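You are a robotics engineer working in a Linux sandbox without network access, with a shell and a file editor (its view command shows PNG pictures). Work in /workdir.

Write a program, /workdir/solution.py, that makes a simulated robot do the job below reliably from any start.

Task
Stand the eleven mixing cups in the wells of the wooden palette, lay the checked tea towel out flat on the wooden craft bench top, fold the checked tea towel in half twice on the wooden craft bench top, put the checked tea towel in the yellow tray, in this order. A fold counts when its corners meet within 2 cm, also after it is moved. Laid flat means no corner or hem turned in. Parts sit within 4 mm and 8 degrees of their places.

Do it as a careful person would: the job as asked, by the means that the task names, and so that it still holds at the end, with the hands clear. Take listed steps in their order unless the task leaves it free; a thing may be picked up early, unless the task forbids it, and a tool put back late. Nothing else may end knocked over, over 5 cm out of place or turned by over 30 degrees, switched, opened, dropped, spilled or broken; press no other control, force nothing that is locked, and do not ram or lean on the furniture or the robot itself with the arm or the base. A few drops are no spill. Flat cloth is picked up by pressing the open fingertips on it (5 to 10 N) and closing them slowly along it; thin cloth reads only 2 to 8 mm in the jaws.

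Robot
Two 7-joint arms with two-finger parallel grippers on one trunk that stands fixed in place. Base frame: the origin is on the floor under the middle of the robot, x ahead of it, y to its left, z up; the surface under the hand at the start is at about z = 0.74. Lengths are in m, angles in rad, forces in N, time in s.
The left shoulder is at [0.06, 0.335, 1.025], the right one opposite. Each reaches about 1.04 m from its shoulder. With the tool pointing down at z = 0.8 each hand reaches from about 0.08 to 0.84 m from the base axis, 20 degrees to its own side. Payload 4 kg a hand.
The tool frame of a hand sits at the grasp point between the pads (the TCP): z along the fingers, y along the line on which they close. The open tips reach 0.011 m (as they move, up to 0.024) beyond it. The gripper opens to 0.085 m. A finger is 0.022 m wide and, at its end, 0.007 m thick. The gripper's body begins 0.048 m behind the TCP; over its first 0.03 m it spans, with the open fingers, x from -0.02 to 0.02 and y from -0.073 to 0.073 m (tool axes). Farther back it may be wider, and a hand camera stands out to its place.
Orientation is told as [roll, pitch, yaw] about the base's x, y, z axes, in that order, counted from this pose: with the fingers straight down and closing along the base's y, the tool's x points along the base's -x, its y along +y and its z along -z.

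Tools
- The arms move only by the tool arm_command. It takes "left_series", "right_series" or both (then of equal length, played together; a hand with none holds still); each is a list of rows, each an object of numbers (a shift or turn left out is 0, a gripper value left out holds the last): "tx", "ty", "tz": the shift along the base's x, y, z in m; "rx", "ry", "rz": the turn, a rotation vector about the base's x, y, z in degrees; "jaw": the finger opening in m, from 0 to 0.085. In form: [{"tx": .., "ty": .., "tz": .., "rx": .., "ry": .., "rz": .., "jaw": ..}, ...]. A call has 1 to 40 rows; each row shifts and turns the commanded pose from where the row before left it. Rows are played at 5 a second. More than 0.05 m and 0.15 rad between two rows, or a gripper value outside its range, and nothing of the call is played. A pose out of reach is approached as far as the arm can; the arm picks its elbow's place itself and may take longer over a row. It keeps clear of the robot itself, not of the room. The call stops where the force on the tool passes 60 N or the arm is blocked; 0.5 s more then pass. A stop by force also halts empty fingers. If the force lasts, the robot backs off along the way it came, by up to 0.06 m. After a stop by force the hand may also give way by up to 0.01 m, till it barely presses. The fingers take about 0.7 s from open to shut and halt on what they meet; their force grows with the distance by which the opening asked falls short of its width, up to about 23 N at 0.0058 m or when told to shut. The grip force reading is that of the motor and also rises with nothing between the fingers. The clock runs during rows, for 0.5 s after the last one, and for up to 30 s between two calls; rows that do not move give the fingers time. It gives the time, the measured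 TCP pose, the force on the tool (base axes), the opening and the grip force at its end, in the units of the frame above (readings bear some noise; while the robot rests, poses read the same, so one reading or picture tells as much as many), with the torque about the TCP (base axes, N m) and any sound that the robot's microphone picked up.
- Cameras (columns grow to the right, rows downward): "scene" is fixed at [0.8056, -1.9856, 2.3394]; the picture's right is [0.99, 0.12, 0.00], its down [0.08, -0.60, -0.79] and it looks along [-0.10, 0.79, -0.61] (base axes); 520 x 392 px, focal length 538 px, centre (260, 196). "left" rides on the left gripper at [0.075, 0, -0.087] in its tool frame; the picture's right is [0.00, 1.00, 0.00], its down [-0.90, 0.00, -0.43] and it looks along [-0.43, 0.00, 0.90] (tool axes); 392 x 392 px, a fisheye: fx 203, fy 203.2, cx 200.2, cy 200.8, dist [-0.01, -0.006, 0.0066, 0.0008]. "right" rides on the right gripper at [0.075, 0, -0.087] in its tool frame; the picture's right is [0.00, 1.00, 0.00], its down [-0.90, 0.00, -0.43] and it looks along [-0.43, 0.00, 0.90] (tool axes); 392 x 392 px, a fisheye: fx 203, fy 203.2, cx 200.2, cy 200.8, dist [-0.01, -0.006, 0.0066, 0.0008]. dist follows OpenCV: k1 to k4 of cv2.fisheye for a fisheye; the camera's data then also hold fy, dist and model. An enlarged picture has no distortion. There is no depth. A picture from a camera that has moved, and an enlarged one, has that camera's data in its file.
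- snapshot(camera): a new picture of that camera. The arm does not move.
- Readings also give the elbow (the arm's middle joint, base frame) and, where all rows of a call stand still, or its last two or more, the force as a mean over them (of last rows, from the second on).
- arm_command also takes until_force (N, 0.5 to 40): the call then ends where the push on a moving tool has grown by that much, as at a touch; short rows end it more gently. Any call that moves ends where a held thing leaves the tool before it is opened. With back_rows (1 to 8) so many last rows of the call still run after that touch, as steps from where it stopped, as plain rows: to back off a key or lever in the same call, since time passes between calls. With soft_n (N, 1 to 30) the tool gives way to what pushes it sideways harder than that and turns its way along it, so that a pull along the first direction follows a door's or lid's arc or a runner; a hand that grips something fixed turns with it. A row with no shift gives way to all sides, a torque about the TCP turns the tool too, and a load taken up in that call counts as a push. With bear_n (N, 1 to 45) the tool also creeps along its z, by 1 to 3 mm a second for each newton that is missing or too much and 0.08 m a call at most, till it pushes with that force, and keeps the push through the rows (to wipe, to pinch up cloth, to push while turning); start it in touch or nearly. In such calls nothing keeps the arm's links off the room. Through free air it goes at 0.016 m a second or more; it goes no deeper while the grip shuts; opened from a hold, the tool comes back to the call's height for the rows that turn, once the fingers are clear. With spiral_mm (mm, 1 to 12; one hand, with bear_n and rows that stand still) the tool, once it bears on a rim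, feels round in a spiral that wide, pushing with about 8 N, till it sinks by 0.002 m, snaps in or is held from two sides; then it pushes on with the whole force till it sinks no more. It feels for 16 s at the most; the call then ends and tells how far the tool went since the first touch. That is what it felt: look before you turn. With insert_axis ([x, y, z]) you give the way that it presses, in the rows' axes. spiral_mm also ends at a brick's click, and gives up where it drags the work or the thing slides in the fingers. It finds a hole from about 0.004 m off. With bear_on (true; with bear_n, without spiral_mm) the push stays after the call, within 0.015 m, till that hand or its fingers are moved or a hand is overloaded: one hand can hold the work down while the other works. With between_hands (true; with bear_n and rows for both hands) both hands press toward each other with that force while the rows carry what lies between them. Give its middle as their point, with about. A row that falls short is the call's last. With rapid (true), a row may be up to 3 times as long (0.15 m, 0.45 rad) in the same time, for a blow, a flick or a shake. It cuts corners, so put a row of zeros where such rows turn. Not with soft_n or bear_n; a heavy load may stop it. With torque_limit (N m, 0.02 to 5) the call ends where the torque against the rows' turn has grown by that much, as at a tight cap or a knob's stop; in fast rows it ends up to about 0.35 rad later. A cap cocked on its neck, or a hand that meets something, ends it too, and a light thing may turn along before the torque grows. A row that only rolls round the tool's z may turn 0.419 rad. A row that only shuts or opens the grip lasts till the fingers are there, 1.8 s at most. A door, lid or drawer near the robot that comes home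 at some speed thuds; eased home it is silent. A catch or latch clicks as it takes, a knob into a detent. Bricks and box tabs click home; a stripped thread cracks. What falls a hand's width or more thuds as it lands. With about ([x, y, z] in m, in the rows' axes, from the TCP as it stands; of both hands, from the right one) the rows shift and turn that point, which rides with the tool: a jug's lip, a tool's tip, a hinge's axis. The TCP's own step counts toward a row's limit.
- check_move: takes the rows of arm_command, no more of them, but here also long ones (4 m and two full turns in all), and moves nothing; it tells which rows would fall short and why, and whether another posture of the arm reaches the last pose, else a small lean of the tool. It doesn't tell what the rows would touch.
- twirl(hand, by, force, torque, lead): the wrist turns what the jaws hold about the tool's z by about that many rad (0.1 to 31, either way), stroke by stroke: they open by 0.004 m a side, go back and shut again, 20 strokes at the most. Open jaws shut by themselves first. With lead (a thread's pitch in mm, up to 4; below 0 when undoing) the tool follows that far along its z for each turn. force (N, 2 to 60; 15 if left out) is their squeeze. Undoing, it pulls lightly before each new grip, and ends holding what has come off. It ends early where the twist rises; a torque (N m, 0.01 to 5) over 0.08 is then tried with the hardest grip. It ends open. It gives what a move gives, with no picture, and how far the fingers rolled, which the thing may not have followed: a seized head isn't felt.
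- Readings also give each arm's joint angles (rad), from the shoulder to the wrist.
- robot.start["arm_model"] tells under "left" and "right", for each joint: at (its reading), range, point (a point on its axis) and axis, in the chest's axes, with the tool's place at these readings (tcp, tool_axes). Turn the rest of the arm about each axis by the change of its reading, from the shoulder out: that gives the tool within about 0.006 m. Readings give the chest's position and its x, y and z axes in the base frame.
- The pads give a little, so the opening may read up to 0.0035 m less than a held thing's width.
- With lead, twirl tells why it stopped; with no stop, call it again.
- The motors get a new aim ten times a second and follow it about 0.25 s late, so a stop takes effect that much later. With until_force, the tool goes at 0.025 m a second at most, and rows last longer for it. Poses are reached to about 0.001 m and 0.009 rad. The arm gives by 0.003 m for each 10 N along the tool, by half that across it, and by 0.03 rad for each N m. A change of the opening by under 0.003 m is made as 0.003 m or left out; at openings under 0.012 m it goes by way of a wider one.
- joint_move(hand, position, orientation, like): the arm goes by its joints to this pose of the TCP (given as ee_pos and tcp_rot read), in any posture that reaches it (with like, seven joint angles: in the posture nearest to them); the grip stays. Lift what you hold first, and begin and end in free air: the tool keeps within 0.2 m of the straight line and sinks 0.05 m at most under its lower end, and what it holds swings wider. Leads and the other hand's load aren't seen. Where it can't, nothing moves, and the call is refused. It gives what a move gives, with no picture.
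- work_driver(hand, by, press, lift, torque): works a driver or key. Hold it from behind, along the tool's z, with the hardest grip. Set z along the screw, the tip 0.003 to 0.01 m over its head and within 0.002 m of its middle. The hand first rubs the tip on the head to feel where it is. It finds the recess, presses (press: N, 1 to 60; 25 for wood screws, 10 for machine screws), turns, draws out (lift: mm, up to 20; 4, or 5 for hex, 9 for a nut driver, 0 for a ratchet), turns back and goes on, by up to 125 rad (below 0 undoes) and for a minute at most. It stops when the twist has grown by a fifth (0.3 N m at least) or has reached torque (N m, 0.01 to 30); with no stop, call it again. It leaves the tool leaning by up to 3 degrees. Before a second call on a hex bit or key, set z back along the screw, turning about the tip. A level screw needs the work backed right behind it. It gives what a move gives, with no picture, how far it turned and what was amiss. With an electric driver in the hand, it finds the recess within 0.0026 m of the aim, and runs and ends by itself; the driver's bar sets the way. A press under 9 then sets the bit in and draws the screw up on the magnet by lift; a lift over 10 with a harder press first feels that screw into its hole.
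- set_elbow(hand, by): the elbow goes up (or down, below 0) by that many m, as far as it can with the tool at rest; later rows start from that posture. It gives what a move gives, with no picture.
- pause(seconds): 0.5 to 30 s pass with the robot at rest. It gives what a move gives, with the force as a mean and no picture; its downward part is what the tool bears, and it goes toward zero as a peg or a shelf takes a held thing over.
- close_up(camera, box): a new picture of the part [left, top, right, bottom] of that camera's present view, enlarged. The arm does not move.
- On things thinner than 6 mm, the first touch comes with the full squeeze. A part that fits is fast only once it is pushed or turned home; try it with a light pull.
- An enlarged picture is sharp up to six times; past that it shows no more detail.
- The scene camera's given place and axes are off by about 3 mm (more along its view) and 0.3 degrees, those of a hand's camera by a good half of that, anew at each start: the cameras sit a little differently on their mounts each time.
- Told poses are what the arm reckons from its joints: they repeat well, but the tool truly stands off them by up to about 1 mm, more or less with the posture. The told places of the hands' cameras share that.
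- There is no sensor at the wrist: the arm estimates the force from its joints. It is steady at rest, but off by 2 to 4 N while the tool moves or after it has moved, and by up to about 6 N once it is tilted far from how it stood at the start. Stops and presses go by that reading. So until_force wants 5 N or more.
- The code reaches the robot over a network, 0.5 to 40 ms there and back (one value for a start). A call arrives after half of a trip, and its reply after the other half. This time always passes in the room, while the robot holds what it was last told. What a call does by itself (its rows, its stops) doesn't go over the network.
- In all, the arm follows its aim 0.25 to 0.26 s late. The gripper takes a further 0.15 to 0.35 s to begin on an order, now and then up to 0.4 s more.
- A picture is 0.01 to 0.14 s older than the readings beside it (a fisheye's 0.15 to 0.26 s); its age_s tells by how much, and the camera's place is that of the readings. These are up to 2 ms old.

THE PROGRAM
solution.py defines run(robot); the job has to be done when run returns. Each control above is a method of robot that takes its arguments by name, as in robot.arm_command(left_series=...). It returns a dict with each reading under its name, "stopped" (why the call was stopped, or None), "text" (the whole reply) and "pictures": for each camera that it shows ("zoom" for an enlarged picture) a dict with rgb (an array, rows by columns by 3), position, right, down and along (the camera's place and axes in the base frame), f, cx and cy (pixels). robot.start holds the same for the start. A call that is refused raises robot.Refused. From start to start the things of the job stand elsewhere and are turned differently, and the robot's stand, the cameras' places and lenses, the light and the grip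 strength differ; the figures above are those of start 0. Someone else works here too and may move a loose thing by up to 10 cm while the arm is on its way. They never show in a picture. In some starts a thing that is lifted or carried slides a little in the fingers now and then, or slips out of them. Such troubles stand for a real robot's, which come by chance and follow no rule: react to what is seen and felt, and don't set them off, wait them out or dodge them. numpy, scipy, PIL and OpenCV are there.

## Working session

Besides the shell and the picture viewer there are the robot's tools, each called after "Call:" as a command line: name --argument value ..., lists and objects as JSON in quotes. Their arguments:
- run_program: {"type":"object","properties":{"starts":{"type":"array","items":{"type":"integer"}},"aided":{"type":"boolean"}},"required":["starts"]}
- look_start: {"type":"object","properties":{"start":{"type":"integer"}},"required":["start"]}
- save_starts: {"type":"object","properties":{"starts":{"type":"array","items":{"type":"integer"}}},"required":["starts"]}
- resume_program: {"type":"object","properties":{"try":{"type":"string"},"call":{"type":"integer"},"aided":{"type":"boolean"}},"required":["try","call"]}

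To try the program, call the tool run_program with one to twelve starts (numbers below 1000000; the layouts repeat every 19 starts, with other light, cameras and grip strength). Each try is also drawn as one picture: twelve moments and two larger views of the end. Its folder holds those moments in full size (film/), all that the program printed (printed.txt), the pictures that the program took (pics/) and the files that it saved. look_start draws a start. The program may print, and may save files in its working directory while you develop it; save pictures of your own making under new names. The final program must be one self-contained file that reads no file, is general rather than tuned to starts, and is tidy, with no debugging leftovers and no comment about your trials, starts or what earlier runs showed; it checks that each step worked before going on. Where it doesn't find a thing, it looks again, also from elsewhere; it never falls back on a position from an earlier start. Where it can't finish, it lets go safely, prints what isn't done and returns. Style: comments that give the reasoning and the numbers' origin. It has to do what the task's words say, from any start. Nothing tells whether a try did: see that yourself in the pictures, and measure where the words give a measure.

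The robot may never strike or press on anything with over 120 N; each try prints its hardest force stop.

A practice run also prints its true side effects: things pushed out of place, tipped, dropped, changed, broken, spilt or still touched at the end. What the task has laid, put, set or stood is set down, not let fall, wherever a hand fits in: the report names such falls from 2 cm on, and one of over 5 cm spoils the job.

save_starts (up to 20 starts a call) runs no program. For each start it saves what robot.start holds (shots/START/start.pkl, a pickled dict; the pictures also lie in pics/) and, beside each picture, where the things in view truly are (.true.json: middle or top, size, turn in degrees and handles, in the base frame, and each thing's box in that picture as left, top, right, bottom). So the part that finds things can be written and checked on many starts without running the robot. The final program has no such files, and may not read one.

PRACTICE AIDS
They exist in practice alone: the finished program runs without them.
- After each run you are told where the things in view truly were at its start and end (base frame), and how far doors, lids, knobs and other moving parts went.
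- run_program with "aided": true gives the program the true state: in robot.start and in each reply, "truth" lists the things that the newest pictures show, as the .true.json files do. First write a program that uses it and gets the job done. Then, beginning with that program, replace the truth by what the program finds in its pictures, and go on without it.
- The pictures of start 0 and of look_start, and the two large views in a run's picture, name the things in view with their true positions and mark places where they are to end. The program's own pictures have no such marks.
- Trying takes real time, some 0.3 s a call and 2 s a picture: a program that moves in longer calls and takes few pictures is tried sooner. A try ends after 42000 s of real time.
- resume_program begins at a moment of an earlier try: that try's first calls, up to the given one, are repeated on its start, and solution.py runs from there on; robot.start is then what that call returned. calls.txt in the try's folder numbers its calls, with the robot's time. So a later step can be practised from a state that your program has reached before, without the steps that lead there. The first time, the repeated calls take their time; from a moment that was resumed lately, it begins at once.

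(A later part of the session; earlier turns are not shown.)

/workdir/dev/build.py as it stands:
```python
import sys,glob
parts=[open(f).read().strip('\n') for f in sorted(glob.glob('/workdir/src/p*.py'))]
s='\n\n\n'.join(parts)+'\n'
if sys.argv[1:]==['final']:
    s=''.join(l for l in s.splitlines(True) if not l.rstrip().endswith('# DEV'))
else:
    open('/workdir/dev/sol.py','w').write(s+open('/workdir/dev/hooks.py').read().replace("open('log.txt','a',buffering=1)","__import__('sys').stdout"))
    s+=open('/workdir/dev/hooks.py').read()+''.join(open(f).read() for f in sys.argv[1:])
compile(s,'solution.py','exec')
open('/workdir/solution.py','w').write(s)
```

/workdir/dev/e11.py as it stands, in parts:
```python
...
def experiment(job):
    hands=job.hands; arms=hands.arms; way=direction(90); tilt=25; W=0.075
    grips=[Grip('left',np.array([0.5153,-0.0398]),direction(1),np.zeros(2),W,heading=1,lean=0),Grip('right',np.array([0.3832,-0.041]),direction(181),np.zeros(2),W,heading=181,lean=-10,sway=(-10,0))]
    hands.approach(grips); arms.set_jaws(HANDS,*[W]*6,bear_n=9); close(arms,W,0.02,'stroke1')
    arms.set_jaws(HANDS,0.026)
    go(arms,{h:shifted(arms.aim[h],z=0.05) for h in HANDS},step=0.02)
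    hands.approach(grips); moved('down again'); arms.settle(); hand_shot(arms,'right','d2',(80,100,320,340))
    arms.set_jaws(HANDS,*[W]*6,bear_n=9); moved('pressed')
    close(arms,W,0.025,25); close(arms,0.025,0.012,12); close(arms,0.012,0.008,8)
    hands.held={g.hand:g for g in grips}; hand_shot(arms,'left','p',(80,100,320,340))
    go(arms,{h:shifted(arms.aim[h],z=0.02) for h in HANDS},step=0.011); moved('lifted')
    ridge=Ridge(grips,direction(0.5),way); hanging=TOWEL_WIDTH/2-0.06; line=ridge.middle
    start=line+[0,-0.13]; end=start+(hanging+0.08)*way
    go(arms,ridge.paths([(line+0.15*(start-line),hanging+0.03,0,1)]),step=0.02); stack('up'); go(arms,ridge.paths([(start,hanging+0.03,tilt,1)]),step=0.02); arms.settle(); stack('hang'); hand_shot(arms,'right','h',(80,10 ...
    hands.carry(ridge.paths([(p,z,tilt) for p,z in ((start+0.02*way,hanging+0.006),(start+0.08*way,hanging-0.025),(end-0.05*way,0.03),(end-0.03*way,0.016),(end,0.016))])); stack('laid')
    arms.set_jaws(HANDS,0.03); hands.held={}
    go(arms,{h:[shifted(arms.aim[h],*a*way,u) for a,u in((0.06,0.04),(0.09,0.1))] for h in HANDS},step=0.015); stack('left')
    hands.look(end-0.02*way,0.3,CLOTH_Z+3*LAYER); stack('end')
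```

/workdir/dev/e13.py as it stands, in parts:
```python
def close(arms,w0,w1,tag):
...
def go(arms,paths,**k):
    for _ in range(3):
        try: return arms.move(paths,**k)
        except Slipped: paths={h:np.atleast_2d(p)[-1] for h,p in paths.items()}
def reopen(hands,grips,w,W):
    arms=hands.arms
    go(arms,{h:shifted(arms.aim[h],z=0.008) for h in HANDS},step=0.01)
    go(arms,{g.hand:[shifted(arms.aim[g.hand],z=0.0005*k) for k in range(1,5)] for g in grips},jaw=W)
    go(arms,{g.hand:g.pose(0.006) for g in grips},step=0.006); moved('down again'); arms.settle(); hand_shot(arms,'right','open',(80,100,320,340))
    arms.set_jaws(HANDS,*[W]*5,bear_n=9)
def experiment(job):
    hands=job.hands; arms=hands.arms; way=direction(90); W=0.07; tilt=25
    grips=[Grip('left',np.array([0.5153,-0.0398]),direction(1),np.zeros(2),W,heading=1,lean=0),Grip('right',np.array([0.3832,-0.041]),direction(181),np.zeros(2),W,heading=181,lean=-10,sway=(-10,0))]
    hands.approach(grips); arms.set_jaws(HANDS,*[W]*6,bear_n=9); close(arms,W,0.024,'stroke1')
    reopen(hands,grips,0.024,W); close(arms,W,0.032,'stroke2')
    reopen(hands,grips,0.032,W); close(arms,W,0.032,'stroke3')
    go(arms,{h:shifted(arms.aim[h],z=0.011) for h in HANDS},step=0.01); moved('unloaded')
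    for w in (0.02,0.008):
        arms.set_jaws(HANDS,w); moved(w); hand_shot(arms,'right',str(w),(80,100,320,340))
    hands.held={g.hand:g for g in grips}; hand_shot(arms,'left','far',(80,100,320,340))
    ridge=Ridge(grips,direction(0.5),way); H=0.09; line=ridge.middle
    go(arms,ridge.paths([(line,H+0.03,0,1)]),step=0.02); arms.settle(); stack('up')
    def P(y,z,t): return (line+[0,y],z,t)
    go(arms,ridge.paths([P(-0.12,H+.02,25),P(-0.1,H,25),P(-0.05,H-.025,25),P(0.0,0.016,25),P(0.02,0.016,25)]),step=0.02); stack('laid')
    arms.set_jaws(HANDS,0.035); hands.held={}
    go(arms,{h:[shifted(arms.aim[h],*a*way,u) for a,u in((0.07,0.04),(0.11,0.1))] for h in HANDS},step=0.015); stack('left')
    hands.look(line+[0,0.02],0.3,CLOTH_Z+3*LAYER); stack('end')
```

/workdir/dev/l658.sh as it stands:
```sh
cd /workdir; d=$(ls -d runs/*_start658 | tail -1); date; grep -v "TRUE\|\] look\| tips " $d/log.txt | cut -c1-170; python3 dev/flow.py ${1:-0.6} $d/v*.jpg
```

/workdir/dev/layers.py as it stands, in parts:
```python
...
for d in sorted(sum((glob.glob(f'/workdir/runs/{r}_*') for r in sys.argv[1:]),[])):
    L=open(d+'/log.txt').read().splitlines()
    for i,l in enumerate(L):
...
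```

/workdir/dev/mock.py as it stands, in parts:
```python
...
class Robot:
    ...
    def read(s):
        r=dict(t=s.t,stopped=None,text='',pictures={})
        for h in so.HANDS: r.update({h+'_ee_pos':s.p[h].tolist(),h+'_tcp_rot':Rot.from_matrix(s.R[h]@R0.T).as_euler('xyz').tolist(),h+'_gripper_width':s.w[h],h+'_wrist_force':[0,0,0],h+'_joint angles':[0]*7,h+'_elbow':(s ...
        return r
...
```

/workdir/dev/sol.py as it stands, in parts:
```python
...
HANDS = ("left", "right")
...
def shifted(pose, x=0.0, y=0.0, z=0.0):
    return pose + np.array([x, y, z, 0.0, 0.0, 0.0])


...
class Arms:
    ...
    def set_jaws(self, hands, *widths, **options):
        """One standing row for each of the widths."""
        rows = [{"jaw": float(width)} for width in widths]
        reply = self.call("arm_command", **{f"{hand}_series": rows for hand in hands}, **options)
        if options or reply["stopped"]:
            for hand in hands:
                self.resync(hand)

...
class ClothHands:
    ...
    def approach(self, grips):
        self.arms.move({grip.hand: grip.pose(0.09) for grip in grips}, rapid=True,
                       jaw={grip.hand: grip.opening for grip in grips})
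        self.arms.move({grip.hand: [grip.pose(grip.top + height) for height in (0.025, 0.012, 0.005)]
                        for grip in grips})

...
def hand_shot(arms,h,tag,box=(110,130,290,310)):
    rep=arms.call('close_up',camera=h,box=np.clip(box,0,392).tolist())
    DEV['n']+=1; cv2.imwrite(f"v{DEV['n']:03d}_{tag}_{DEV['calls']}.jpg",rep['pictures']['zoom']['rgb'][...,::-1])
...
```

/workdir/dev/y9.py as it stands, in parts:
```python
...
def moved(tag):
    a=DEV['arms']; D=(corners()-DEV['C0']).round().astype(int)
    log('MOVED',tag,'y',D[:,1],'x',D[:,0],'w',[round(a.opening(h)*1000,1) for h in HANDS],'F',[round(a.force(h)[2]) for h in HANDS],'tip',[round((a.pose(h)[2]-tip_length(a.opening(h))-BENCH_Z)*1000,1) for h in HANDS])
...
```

Call:
resume_program --try "036_start658" --call 400 --aided true

```text
start 658: the program ran to its end; ended at 584 s after 41 calls; force stops 0; side effects: towel tray was pushed out of place; picture: runs/059_start658/film.png
truly, at the start (base frame, m): mixing cup middle [0.349, -0.29, 0.764], turned -65.0 degrees; mixing cup middle [0.35, -0.347, 0.764], turned -13.0 degrees; mixing cup middle [0.32, -0.41, 0.758], turned -118.0 degrees; mixing cup middle [0.363, -0.491, 0.764], turned -48.0 degrees; mixing cup middle [0.424, -0.314, 0.764], turned -90.0 degrees; mixing cup middle [0.424, -0.38, 0.764], turned -90.0 degrees; mixing cup middle [0.424, -0.446, 0.764], turned -90.0 degrees; mixing cup middle [0.523, -0.212, 0.756], turned 7.0 degrees; mixing cup middle [0.48, -0.347, 0.764], turned -90.0 degrees; mixing cup middle [0.48, -0.413, 0.764], turned -90.0 degrees; mixing cup middle [0.48, -0.479, 0.764], turned -90.0 degrees; checked tea towel middle [0.582, -0.093, 0.757], its own corners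 [[0.558, -0.131, 0.741], [0.527, 0.016, 0.747], [0.579, 0.001, 0.753], [0.689, -0.182, 0.741]], 28% lying open; wooden craft bench top top [0.695, -0.055, 0.74], turned -90.0 degrees; towel tray top [0.529, 0.285, 0.744], turned -61.0 degrees; cup board middle [0.51, -0.38, 0.748], turned -90.0 degrees; wooden palette middle [0.6, -0.38, 0.758], turned -90.0 degrees
truly, at the end (base frame, m): mixing cup middle [0.553, -0.458, 0.769], turned -68.0 degrees; mixing cup middle [0.6, -0.328, 0.769], turned 16.0 degrees; mixing cup middle [0.553, -0.354, 0.769], turned 149.0 degrees; mixing cup middle [0.601, -0.381, 0.769], turned -48.0 degrees; mixing cup middle [0.648, -0.354, 0.769], turned -90.0 degrees; mixing cup middle [0.601, -0.432, 0.769], turned -90.0 degrees; mixing cup middle [0.648, -0.303, 0.769], turned -90.0 degrees; mixing cup middle [0.552, -0.407, 0.769], turned -108.0 degrees; mixing cup middle [0.648, -0.458, 0.769], turned -90.0 degrees; mixing cup middle [0.552, -0.303, 0.769], turned -98.0 degrees; mixing cup middle [0.649, -0.406, 0.769], turned -90.0 degrees; checked tea towel middle [0.454, -0.043, 0.745], its own corners [[0.36, -0.102, 0.741], [0.359, -0.102, 0.749], [0.38, -0.136, 0.741], [0.383, -0.146, 0.741]], 28% lying open; wooden craft bench top top [0.695, -0.055, 0.74], turned -90.0 degrees; towel tray top [0.527, 0.378, 0.744], turned -90.0 degrees; yellow tray middle [0.527, 0.378, 0.752], turned -90.0 degrees; cup board middle [0.51, -0.38, 0.748], turned -90.0 degrees
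```

```bash
cd /workdir && sh dev/l658.sh 1.0
```

```text
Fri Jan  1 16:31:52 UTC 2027
[6 532s 118r] MOVED stroke1 y [ 25  24 -21 -22] x [3 3 6 6] w [22.4, 22.4] F [9, 9] tip [2.1, 2.8]
[10 536s 140r] MOVED down again y [ 22  21 -18 -19] x [5 5 6 5] w [70.8, 70.0] F [0, 2] tip [6.5, 7.3]
[14 544s 229r] MOVED stroke2 y [ 41  41 -34 -36] x [ 6  6 11  9] w [30.8, 30.8] F [10, 10] tip [1.9, 3.7]
[18 548s 257r] MOVED down again y [ 41  40 -34 -36] x [6 7 9 7] w [70.0, 70.0] F [-1, 1] tip [5.5, 7.8]
[22 558s 349r] MOVED stroke3 y [ 64  63 -52 -54] x [ 6  6 12 10] w [30.8, 30.8] F [9, 10] tip [2.0, 3.7]
[24 559s 360r] MOVED unloaded y [ 60  60 -48 -51] x [ 5  6 12 10] w [30.0, 30.0] F [-1, -1] tip [6.3, 9.7]
[25 565s 415r] MOVED 0.02 y [ 63  62 -46 -48] x [ 4  4 12 10] w [20.0, 20.0] F [-2, 0] tip [6.2, 9.4]
[27 567s 451r] MOVED 0.008 y [ 70  69 -43 -46] x [ 4  4 12  9] w [12.4, 12.0] F [-2, 1] tip [6.6, 10.1]
[31 570s 494r] STACK up gap 66 u [ 0 25 18] v [22 43 42] z [ -4 -44 -41] w [12.4, 12.0]
[32 574s 551r] STACK laid gap 52 u [ 1 24 21] v [ -1 -45 -35] z [-9 -9 -9] w [12.4, 12.0]
[34 578s 574r] STACK left gap 51 u [ 1 24 21] v [  0 -44 -34] z [-8 -8 -8] w [35.6, 35.2]
[41 583s 582r] STACK end gap 51 u [ 1 24 21] v [  0 -44 -34] z [-8 -8 -8] w [85.2, 84.8]
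(788, 1812, 3)
```

View /workdir/view/m.jpg

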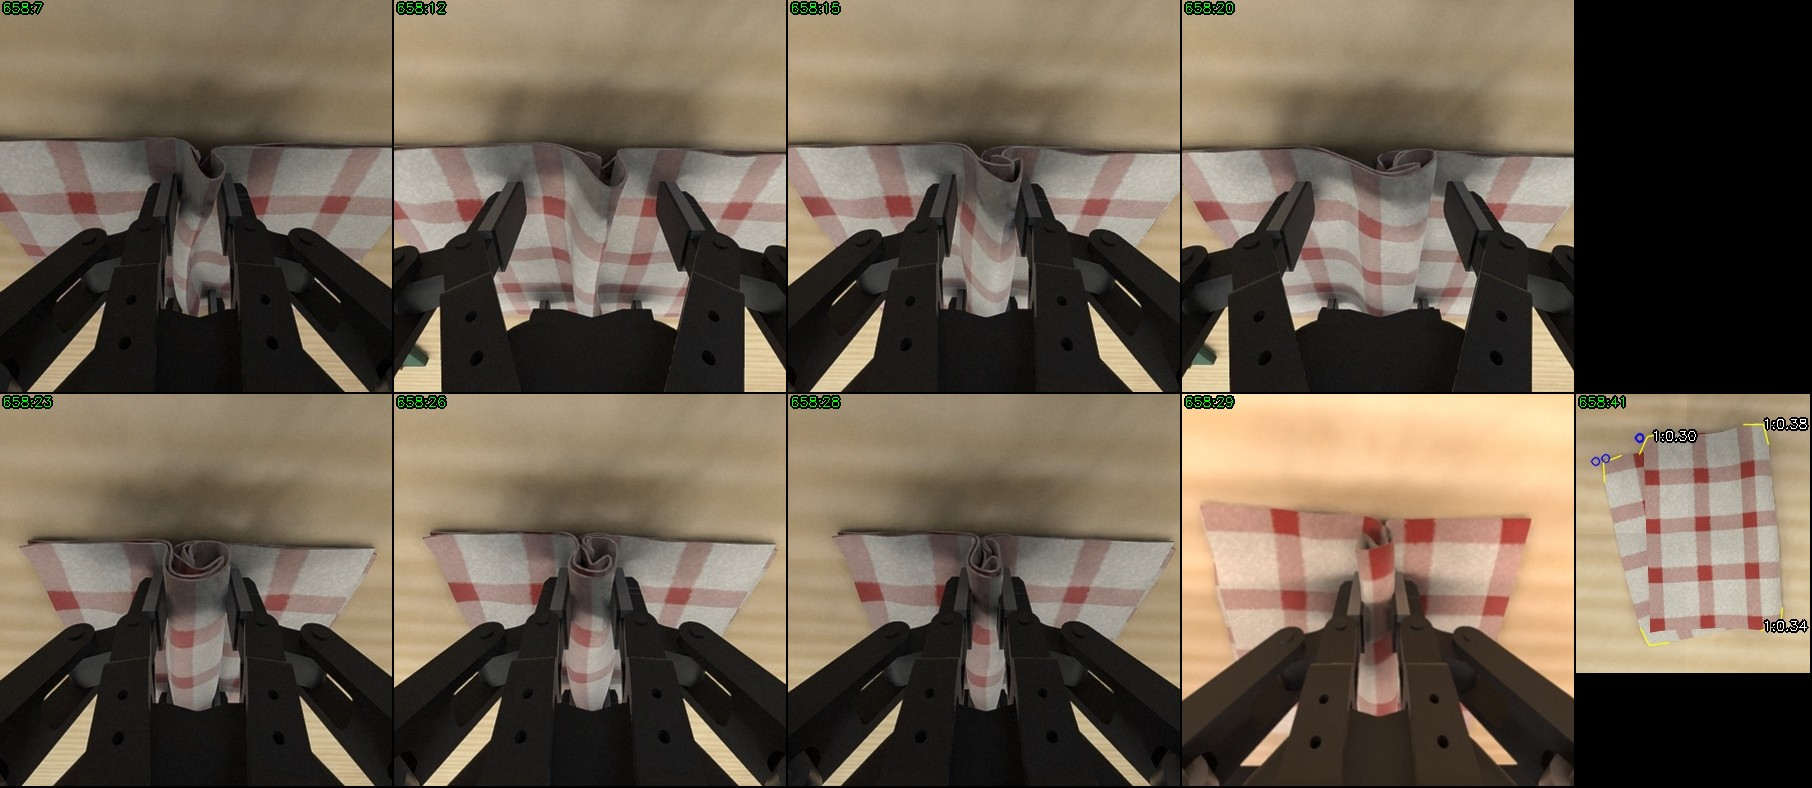

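```bash
cd /workdir
cat dev/layers.py; for r in 019 020 021 022 023 024 025 026 027 036; do for f in runs/${r}_start*/log.txt; do awk -v f=$f '/== fold 2/{p=1} p&&/ridge|pinched/{print f, substr($0,1,230)} p&&/RESULT/{print f, substr($0,1,120); p=0}' $f; done; done | sed 's/runs\///; s/\/log.txt//; s/array//g' | grep -v "^036" | cut -c1-220 | head -60; python3 dev/layers.py 036 | cut -c1-200
```

```text
# true corners of each packet relative to the top one, in layer order; with the pinch readings
import sys,glob,re,numpy as np
from numpy import array
np.set_printoptions(linewidth=200,suppress=True,legacy='1.25')
def C(l): return np.array(eval(l[l.index('[['):l.index(']]')+2]))
for d in sorted(sum((glob.glob(f'/workdir/runs/{r}_*') for r in sys.argv[1:]),[])):
    L=open(d+'/log.txt').read().splitlines()
    for i,l in enumerate(L):
        if '== fold 2' not in l: continue
        s=C([x for x in L[:i] if 'TRUE' in x][-1]); k=max(np.argsort(s[:,1])[:2],key=lambda k:s[k,2]); o=[k,k^1,k^2,k^3]
        R=L[i+1:i+25]; R=R[:next((j for j,x in enumerate(R) if 'RESULT' in x or 'TROUBLE' in x),25)]
        T=[C(x)[o] for x in R if 'TRUE' in x]; P=[eval(x.split('pinched')[1]) for x in R if 'pinched' in x]; W=[eval(x.split('lifted')[1]) for x in R if 'lifted' in x]
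        W+=[eval(x[x.rindex('['):]) for x in R if ' tips ' in x]
        if len(T)<3: continue
        far=np.argsort([-p[1][0] for p in P[0]]); f=lambda a:' '.join(f'{v*1000:3.0f}' for v in a)
        g=np.linalg.norm(T[-1][:,None]-T[-1],axis=-1).max()
        print(d[-12:].replace('_start','/'),l.split()[0][1:].rjust(3),f'g{g*1000:3.0f} w',' '.join('/'.join(f'{w[j]*1000:.1f}' for j in far) for w in [[p[2] for p in P[0]]]+W[:2]),'F','/'.join(f'{P[0][j][3][2]:2.0f}' for j in far),'| hang dz',f(T[0][1:,2]-T[0][0,2]),'| v',f(T[-1][1:,1]-T[-1][0,1]),'| u',f(T[-1][1:,0]-T[-1][0,0]))
019_start81 [30 214s 286r]   ridge [('left', ([ 0.3833, -0.0375]), -181, -10), ('right', ([ 0.5135, -0.0389]), -1, 0)]
019_start81 [33 234s 516r] pinched [('left', ([ 0.3833, -0.0375]), 0.0077, ([ 1.7, -0.9,  9.3]), 0.7681), ('right', ([ 0.5135, -0.0389]), 0.0059, ([ 0.6, -0.3,  8.4]), 0.7662)]
019_start81 [49 256s 713r] RESULT [ 1.  8. 12.] share 0.258 body [4. 0.] box [7. 4.]
026_start570 [442 588s 3560r]   ridge [('left', ([ 0.5306, -0.0132]), 0, 0), ('right', ([ 0.4004, -0.0132]), 180, -10)]
026_start570 [445 605s 3846r] pinched [('left', ([ 0.5306, -0.0132]), 0.0053, ([-0.9,  2.5,  9.8]), 0.7658), ('right', ([ 0.4004, -0.0132]), 0.0055, ([ 1.7, -0.2,  9.3]), 0.767)]
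026_start570 [461 624s 4112r] RESULT [ 6. 10. 16.] share 0.253 body [ 1. -0.] box [3. 3.]
026_start574 [377 506s 3455r]   ridge [('left', ([ 0.4024, -0.0398]), -180, -10), ('right', ([ 0.5326, -0.0398]), 0, 0)]
026_start574 [380 527s 3840r] pinched [('left', ([ 0.4024, -0.0398]), 0.008, ([1.9, 0.7, 8.6]), 0.7679), ('right', ([ 0.5326, -0.0398]), 0.0051, ([-2.3,  0.2,  8.2]), 0.766)]
026_start574 [396 548s 4109r] RESULT [ 2. 11. 62.] share 0.274 body [11.  1.] box [27. 17.]
026_start578 [321 415s 3037r]   ridge [('left', ([ 0.4042, -0.0376]), -179, -10), ('right', ([ 0.5343, -0.0361]), 1, 0)]
026_start578 [324 434s 3206r] pinched [('left', ([ 0.4042, -0.0376]), 0.0068, ([ 2. , -1.5, 10.7]), 0.7684), ('right', ([ 0.5343, -0.0361]), 0.006, ([ 0.9, -1.1,  9.1]), 0.7664)]
026_start578 [339 453s 3410r] RESULT [11. 24. 65.] share 0.268 body [-1. 11.] box [11. 31.]
027_start609 [167 252s 2743r]   ridge [('left', ([ 0.5284, -0.038 ]), 0, 0), ('right', ([ 0.3982, -0.038 ]), 180, -10)]
027_start609 [170 268s 2919r] pinched [('left', ([ 0.5284, -0.038 ]), 0.0031, ([0.4, 1.9, 8.7]), 0.7665), ('right', ([ 0.3982, -0.038 ]), 0.0043, ([0.7, 2.1, 9.1]), 0.7684)]
027_start609 [188 287s 3178r] RESULT [ 2. 12. 44.] share 0.29 body [21.  1.] box [33.  5.]
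027_start612 [139 216s 2623r]   ridge [('left', ([ 0.532 , -0.0381]), 0, 0), ('right', ([ 0.4018, -0.0381]), 180, -10)]
027_start612 [142 230s 2732r] pinched [('left', ([ 0.532 , -0.0381]), 0.0099, ([-0.8,  0.5,  9. ]), 0.7664), ('right', ([ 0.4018, -0.0381]), 0.0044, ([-0.9, -2.1,  9.2]), 0.7674)]
027_start612 [159 249s 2952r] RESULT [ 4. 13. 26.] share 0.264 body [2. 7.] box [ 6. 14.]
027_start614 [125 192s 2365r]   ridge [('left', ([ 0.5379, -0.0131]), 1, 0), ('right', ([ 0.4077, -0.0158]), 181, -10)]
027_start614 [128 209s 2583r] pinched [('left', ([ 0.5379, -0.0131]), 0.004, ([0.5, 0.7, 9.9]), 0.7659), ('right', ([ 0.4077, -0.0158]), 0.0044, ([ 0.4, -0.5,  9.2]), 0.7671)]
027_start614 [145 226s 2772r] RESULT [ 5.  6. 10.] share 0.257 body [3. 1.] box [7. 4.]
027_start616 [200 309s 3628r]   ridge [('left', ([ 0.5357, -0.036 ]), 0, 0), ('right', ([ 0.4055, -0.036 ]), 180, -10)]
027_start616 [203 325s 3913r] pinched [('left', ([ 0.5357, -0.036 ]), 0.0095, ([-1.9,  1.6, 10. ]), 0.7666), ('right', ([ 0.4055, -0.036 ]), 0.0065, ([ 1.4, -1.8, 10.8]), 0.7676)]
027_start616 [221 344s 4258r] RESULT [ 6.  9. 24.] share 0.28 body [10.  7.] box [14. 18.]
027_start617 [210 300s 2920r]   ridge [('left', ([ 0.5126, -0.0415]), 0, 0), ('right', ([ 0.3824, -0.0405]), 180, -10)]
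027_start617 [213 317s 3124r] pinched [('left', ([ 0.5126, -0.0415]), 0.0047, ([-0.5,  0.1,  8.7]), 0.766), ('right', ([ 0.3824, -0.0405]), 0.004, ([ 2.7, -1.4,  9.3]), 0.7679)]
027_start617 [230 336s 3406r] RESULT [ 4.  6. 30.] share 0.269 body [8. 2.] box [17.  9.]
027_start619 [150 220s 2331r]   ridge [('left', ([ 0.5119, -0.0366]), 0, 0), ('right', ([ 0.3817, -0.0372]), 180, -10)]
027_start619 [153 229s 2401r] pinched [('left', ([ 0.5119, -0.0366]), 0.0552, ([-2.4,  1.1, -1.2]), 0.7622), ('right', ([ 0.3817, -0.0372]), 0.0524, ([-0.3, -0.1,  3.8]), 0.7636)]
027_start619 [174 251s 2510r] RESULT [4. 5.] share 0.486 body [52. 84.] box [61. 87.]
027_start624 [192 328s 4195r]   ridge [('left', ([ 0.5097, -0.0447]), 0, 0), ('right', ([ 0.3795, -0.0447]), 180, -10)]
027_start624 [195 342s 4359r] pinched [('left', ([ 0.5097, -0.0447]), 0.0097, ([1.9, 0. , 9.2]), 0.7659), ('right', ([ 0.3795, -0.0447]), 0.0039, ([-1.4,  0.5,  9.9]), 0.7683)]
027_start624 [212 360s 4589r] RESULT [13. 18. 43.] share 0.271 body [8. 4.] box [12. 12.]
027_start626 [229 356s 4048r]   ridge [('left', ([ 0.5134, -0.0358]), 1, 0), ('right', ([ 0.3832, -0.0369]), 181, -10)]
027_start626 [232 366s 4149r] pinched [('left', ([ 0.5134, -0.0358]), 0.0589, ([-0.9,  1.6,  3.7]), 0.7612), ('right', ([ 0.3832, -0.0369]), 0.0688, ([-2.2, -1.1, -2.5]), 0.763)]
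027_start626 [252 387s 4261r] RESULT [ 9. 20.] share 0.495 body [49. 93.] box [ 53. 101.]
027_start633 [214 290s 3087r]   ridge [('left', ([ 0.5275, -0.0036]), 0, 0), ('right', ([ 0.3973, -0.0036]), 180, -10)]
027_start633 [217 312s 3395r] pinched [('left', ([ 0.5275, -0.0036]), 0.0048, ([-2.5, -2.6,  9.7]), 0.7666), ('right', ([ 0.3973, -0.0036]), 0.0053, ([ 1.8, -0.7,  8.4]), 0.7682)]
027_start633 [234 330s 3618r] RESULT [ 3.  5. 13.] share 0.265 body [6. 4.] box [8. 8.]
036/648 446 g 31 w 5.1/3.5 2.7/3.5 2.7/3.5 F  8/10 | hang dz -20  -8  -4 | v -10   5  18 | u   3  -4 -11
036/649 360 g 16 w 6.5/5.3 3.2/4.3 3.2/4.3 F  8/12 | hang dz -17 -11  -9 | v  -9   3   7 | u  -3  -6  -6
036/653 422 g 30 w 2.8/5.6 2.8/2.8 2.8/2.8 F  9/ 9 | hang dz  -7 -39  -6 | v  -5  12  15 | u  -2  22  -8
036/653 649 g 99 w 4.8/8.7 2.8/8.1 2.8/2.5 F  8/ 9 | hang dz -39 -33 -12 | v -36  35  -3 | u  50  93   6
036/654 344 g 35 w 4.4/4.4 4.0/4.4 4.0/4.4 F 10/ 9 | hang dz -24  -7  -6 | v -19   6  14 | u   3  -4  -9
036/654 570 g 23 w 4.0/5.2 4.0/4.8 4.0/4.8 F  9/10 | hang dz  -8 -12  -4 | v  -3   0  19 | u   3   3  -1
036/656 357 g 33 w 3.2/7.7 3.2/4.1 3.2/4.1 F  8/ 9 | hang dz  19  18  18 | v  16  32  22 | u  -6  -8  -9
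036/656 484 g 34 w 4.4/6.0 4.4/3.2 4.4/3.2 F 10/ 8 | hang dz -14 -21  -3 | v  -9 -11  20 | u  13  12  -1
036/656 628 g 23 w 6.5/7.1 4.4/4.1 4.1/4.1 F  9/ 9 | hang dz -13 -19  -8 | v  -7 -10  12 | u   2   5   0
036/657 341 g 14 w 5.6/7.2 3.6/4.4 3.2/4.4 F  9/ 9 | hang dz  -7  -8  -5 | v   1   3  12 | u  -2   2  -3
036/657 658 g 47 w 6.4/3.2 3.2/3.2 3.2/3.2 F  9/10 | hang dz -33  -3  -4 | v -31   4  14 | u   9   2  -6
036/658 400 g 28 w 4.8/4.0 3.2/3.6 3.2/3.6 F  9/10 | hang dz  -3 -21  -8 | v   4 -12  13 | u  -1   9  -3
036/658 573 g 29 w 5.2/3.6 4.8/3.6 4.8/3.6 F  9/10 | hang dz -17  -9  -6 | v -12  -1  14 | u   5   7  -7
036/659 333 g 24 w 8.0/7.6 7.6/5.7 7.6/5.7 F  9/10 | hang dz  -1 -13   5 | v   0 -10  13 | u   6   2  -5
036/661 486 g 17 w 3.2/6.1 3.2/3.5 3.2/3.5 F  9/ 8 | hang dz -19 -21 -19 | v -16 -13  -5 | u   5   1   0
036/662 342 g 30 w 4.8/7.2 3.2/4.0 3.2/3.6 F  9/ 9 | hang dz  -4 -35  -2 | v  -1   0  16 | u   5  16  -9
036/662 637 g 32 w 5.6/5.6 3.6/3.6 3.6/3.6 F  8/ 8 | hang dz -23  -7  -8 | v -14   5  13 | u   9  -1  -9
036/663 446 g 25 w 4.8/3.6 4.8/3.6 4.8/3.6 F  9/ 8 | hang dz   9  -3 -17 | v   5  14  -9 | u -13  -8   2
036/663 661 g 30 w 4.4/4.8 4.4/3.6 4.0/3.6 F  9/ 9 | hang dz -20   2  -8 | v -13   7  13 | u   5  -3 -10
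```

```bash
cd /workdir && python3 - <<'E'
s=open('dev/e13.py').read()
a=s.index("    hands.approach(grips)"); b=s.index("    hands.held={g.hand")
s=s[:a]+'''    hands.approach(grips); arms.set_jaws(HANDS,*[W]*6,bear_n=9); close(arms,W,0.02,'stroke1')
    reopen(hands,grips,0.02,W); close(arms,W,0.02,'stroke2')
    go(arms,{h:shifted(arms.aim[h],z=0.014) for h in HANDS},step=0.01); moved('unloaded'); hand_shot(arms,'right','u',(80,100,320,340))
    arms.set_jaws(HANDS,0); moved('shut'); hand_shot(arms,'right','s',(80,100,320,340))
'''+s[b:]
s=s.replace("W=0.07;","W=0.075;")
open('dev/e14.py','w').write(s)
E
python3 dev/build.py dev/y9.py dev/e14.py
```

```text
(no output)
```

Call:
resume_program --try "036_start658" --call 400 --aided true

```text
start 658: the program ran to its end; ended at 567 s after 32 calls; force stops 0; side effects: towel tray was pushed out of place; picture: runs/060_start658/film.png
truly, at the start (base frame, m): mixing cup middle [0.349, -0.29, 0.764], turned -65.0 degrees; mixing cup middle [0.35, -0.347, 0.764], turned -13.0 degrees; mixing cup middle [0.32, -0.41, 0.758], turned -118.0 degrees; mixing cup middle [0.363, -0.491, 0.764], turned -48.0 degrees; mixing cup middle [0.424, -0.314, 0.764], turned -90.0 degrees; mixing cup middle [0.424, -0.38, 0.764], turned -90.0 degrees; mixing cup middle [0.424, -0.446, 0.764], turned -90.0 degrees; mixing cup middle [0.523, -0.212, 0.756], turned 7.0 degrees; mixing cup middle [0.48, -0.347, 0.764], turned -90.0 degrees; mixing cup middle [0.48, -0.413, 0.764], turned -90.0 degrees; mixing cup middle [0.48, -0.479, 0.764], turned -90.0 degrees; checked tea towel middle [0.582, -0.093, 0.757], its own corners [[0.558, -0.131, 0.741], [0.527, 0.016, 0.747], [0.579, 0.001, 0.753],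 [0.689, -0.182, 0.741]], 28% lying open; wooden craft bench top top [0.695, -0.055, 0.74], turned -90.0 degrees; towel tray top [0.529, 0.285, 0.744], turned -61.0 degrees; cup board middle [0.51, -0.38, 0.748], turned -90.0 degrees; wooden palette middle [0.6, -0.38, 0.758], turned -90.0 degrees
truly, at the end (base frame, m): mixing cup middle [0.553, -0.458, 0.769], turned -68.0 degrees; mixing cup middle [0.6, -0.328, 0.769], turned 16.0 degrees; mixing cup middle [0.553, -0.354, 0.769], turned 149.0 degrees; mixing cup middle [0.601, -0.381, 0.769], turned -48.0 degrees; mixing cup middle [0.648, -0.354, 0.769], turned -90.0 degrees; mixing cup middle [0.601, -0.432, 0.769], turned -90.0 degrees; mixing cup middle [0.648, -0.303, 0.769], turned -90.0 degrees; mixing cup middle [0.552, -0.407, 0.769], turned -108.0 degrees; mixing cup middle [0.648, -0.458, 0.769], turned -90.0 degrees; mixing cup middle [0.552, -0.303, 0.769], turned -98.0 degrees; mixing cup middle [0.649, -0.406, 0.769], turned -90.0 degrees; checked tea towel middle [0.449, -0.051, 0.744], its own corners [[0.356, -0.107, 0.744], [0.357, -0.106, 0.752], [0.344, -0.118, 0.741], [0.352, -0.134, 0.742]], 28% lying open; wooden craft bench top top [0.695, -0.055, 0.74], turned -90.0 degrees; towel tray top [0.527, 0.378, 0.744], turned -90.0 degrees; yellow tray middle [0.527, 0.378, 0.752], turned -90.0 degrees; cup board middle [0.51, -0.38, 0.748], turned -90.0 degrees
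```

```bash
cd /workdir && sh dev/l658.sh 1.0
```

```text
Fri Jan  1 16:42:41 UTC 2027
[6 533s 142r] MOVED stroke1 y [ 28  27 -25 -26] x [2 2 5 4] w [18.8, 18.8] F [9, 10] tip [2.2, 2.8]
[10 537s 175r] MOVED down again y [ 22  20 -19 -19] x [5 5 3 2] w [74.8, 75.6] F [0, 2] tip [5.9, 8.3]
[14 548s 292r] MOVED stroke2 y [ 53  51 -45 -47] x [ 4  4 -4 -5] w [18.4, 18.8] F [9, 9] tip [2.0, 3.9]
[16 548s 305r] MOVED unloaded y [ 53  52 -42 -46] x [ 3  4 -4 -7] w [18.0, 18.0] F [-2, 0] tip [9.0, 13.4]
[18 551s 333r] MOVED shut y [ 55  54 -42 -46] x [ 5  5 -4 -7] w [4.0, 14.0] F [-1, 0] tip [9.0, 13.2]
[22 554s 369r] STACK up gap 55 u [ -9 -14 -25] v [18 26 43] z [ -2 -34 -23] w [4.0, 14.0]
[23 558s 417r] STACK laid gap 30 u [ -1  -4 -13] v [ -1 -28 -11] z [ -8 -10 -11] w [4.0, 13.2]
[25 562s 442r] STACK left gap 30 u [ -1  -5 -13] v [ -1 -28 -12] z [ -8 -10 -11] w [34.8, 35.6]
[32 567s 450r] STACK end gap 30 u [ -1  -5 -13] v [ -1 -28 -12] z [ -8 -10 -11] w [85.2, 85.2]
(788, 1576, 3)
```

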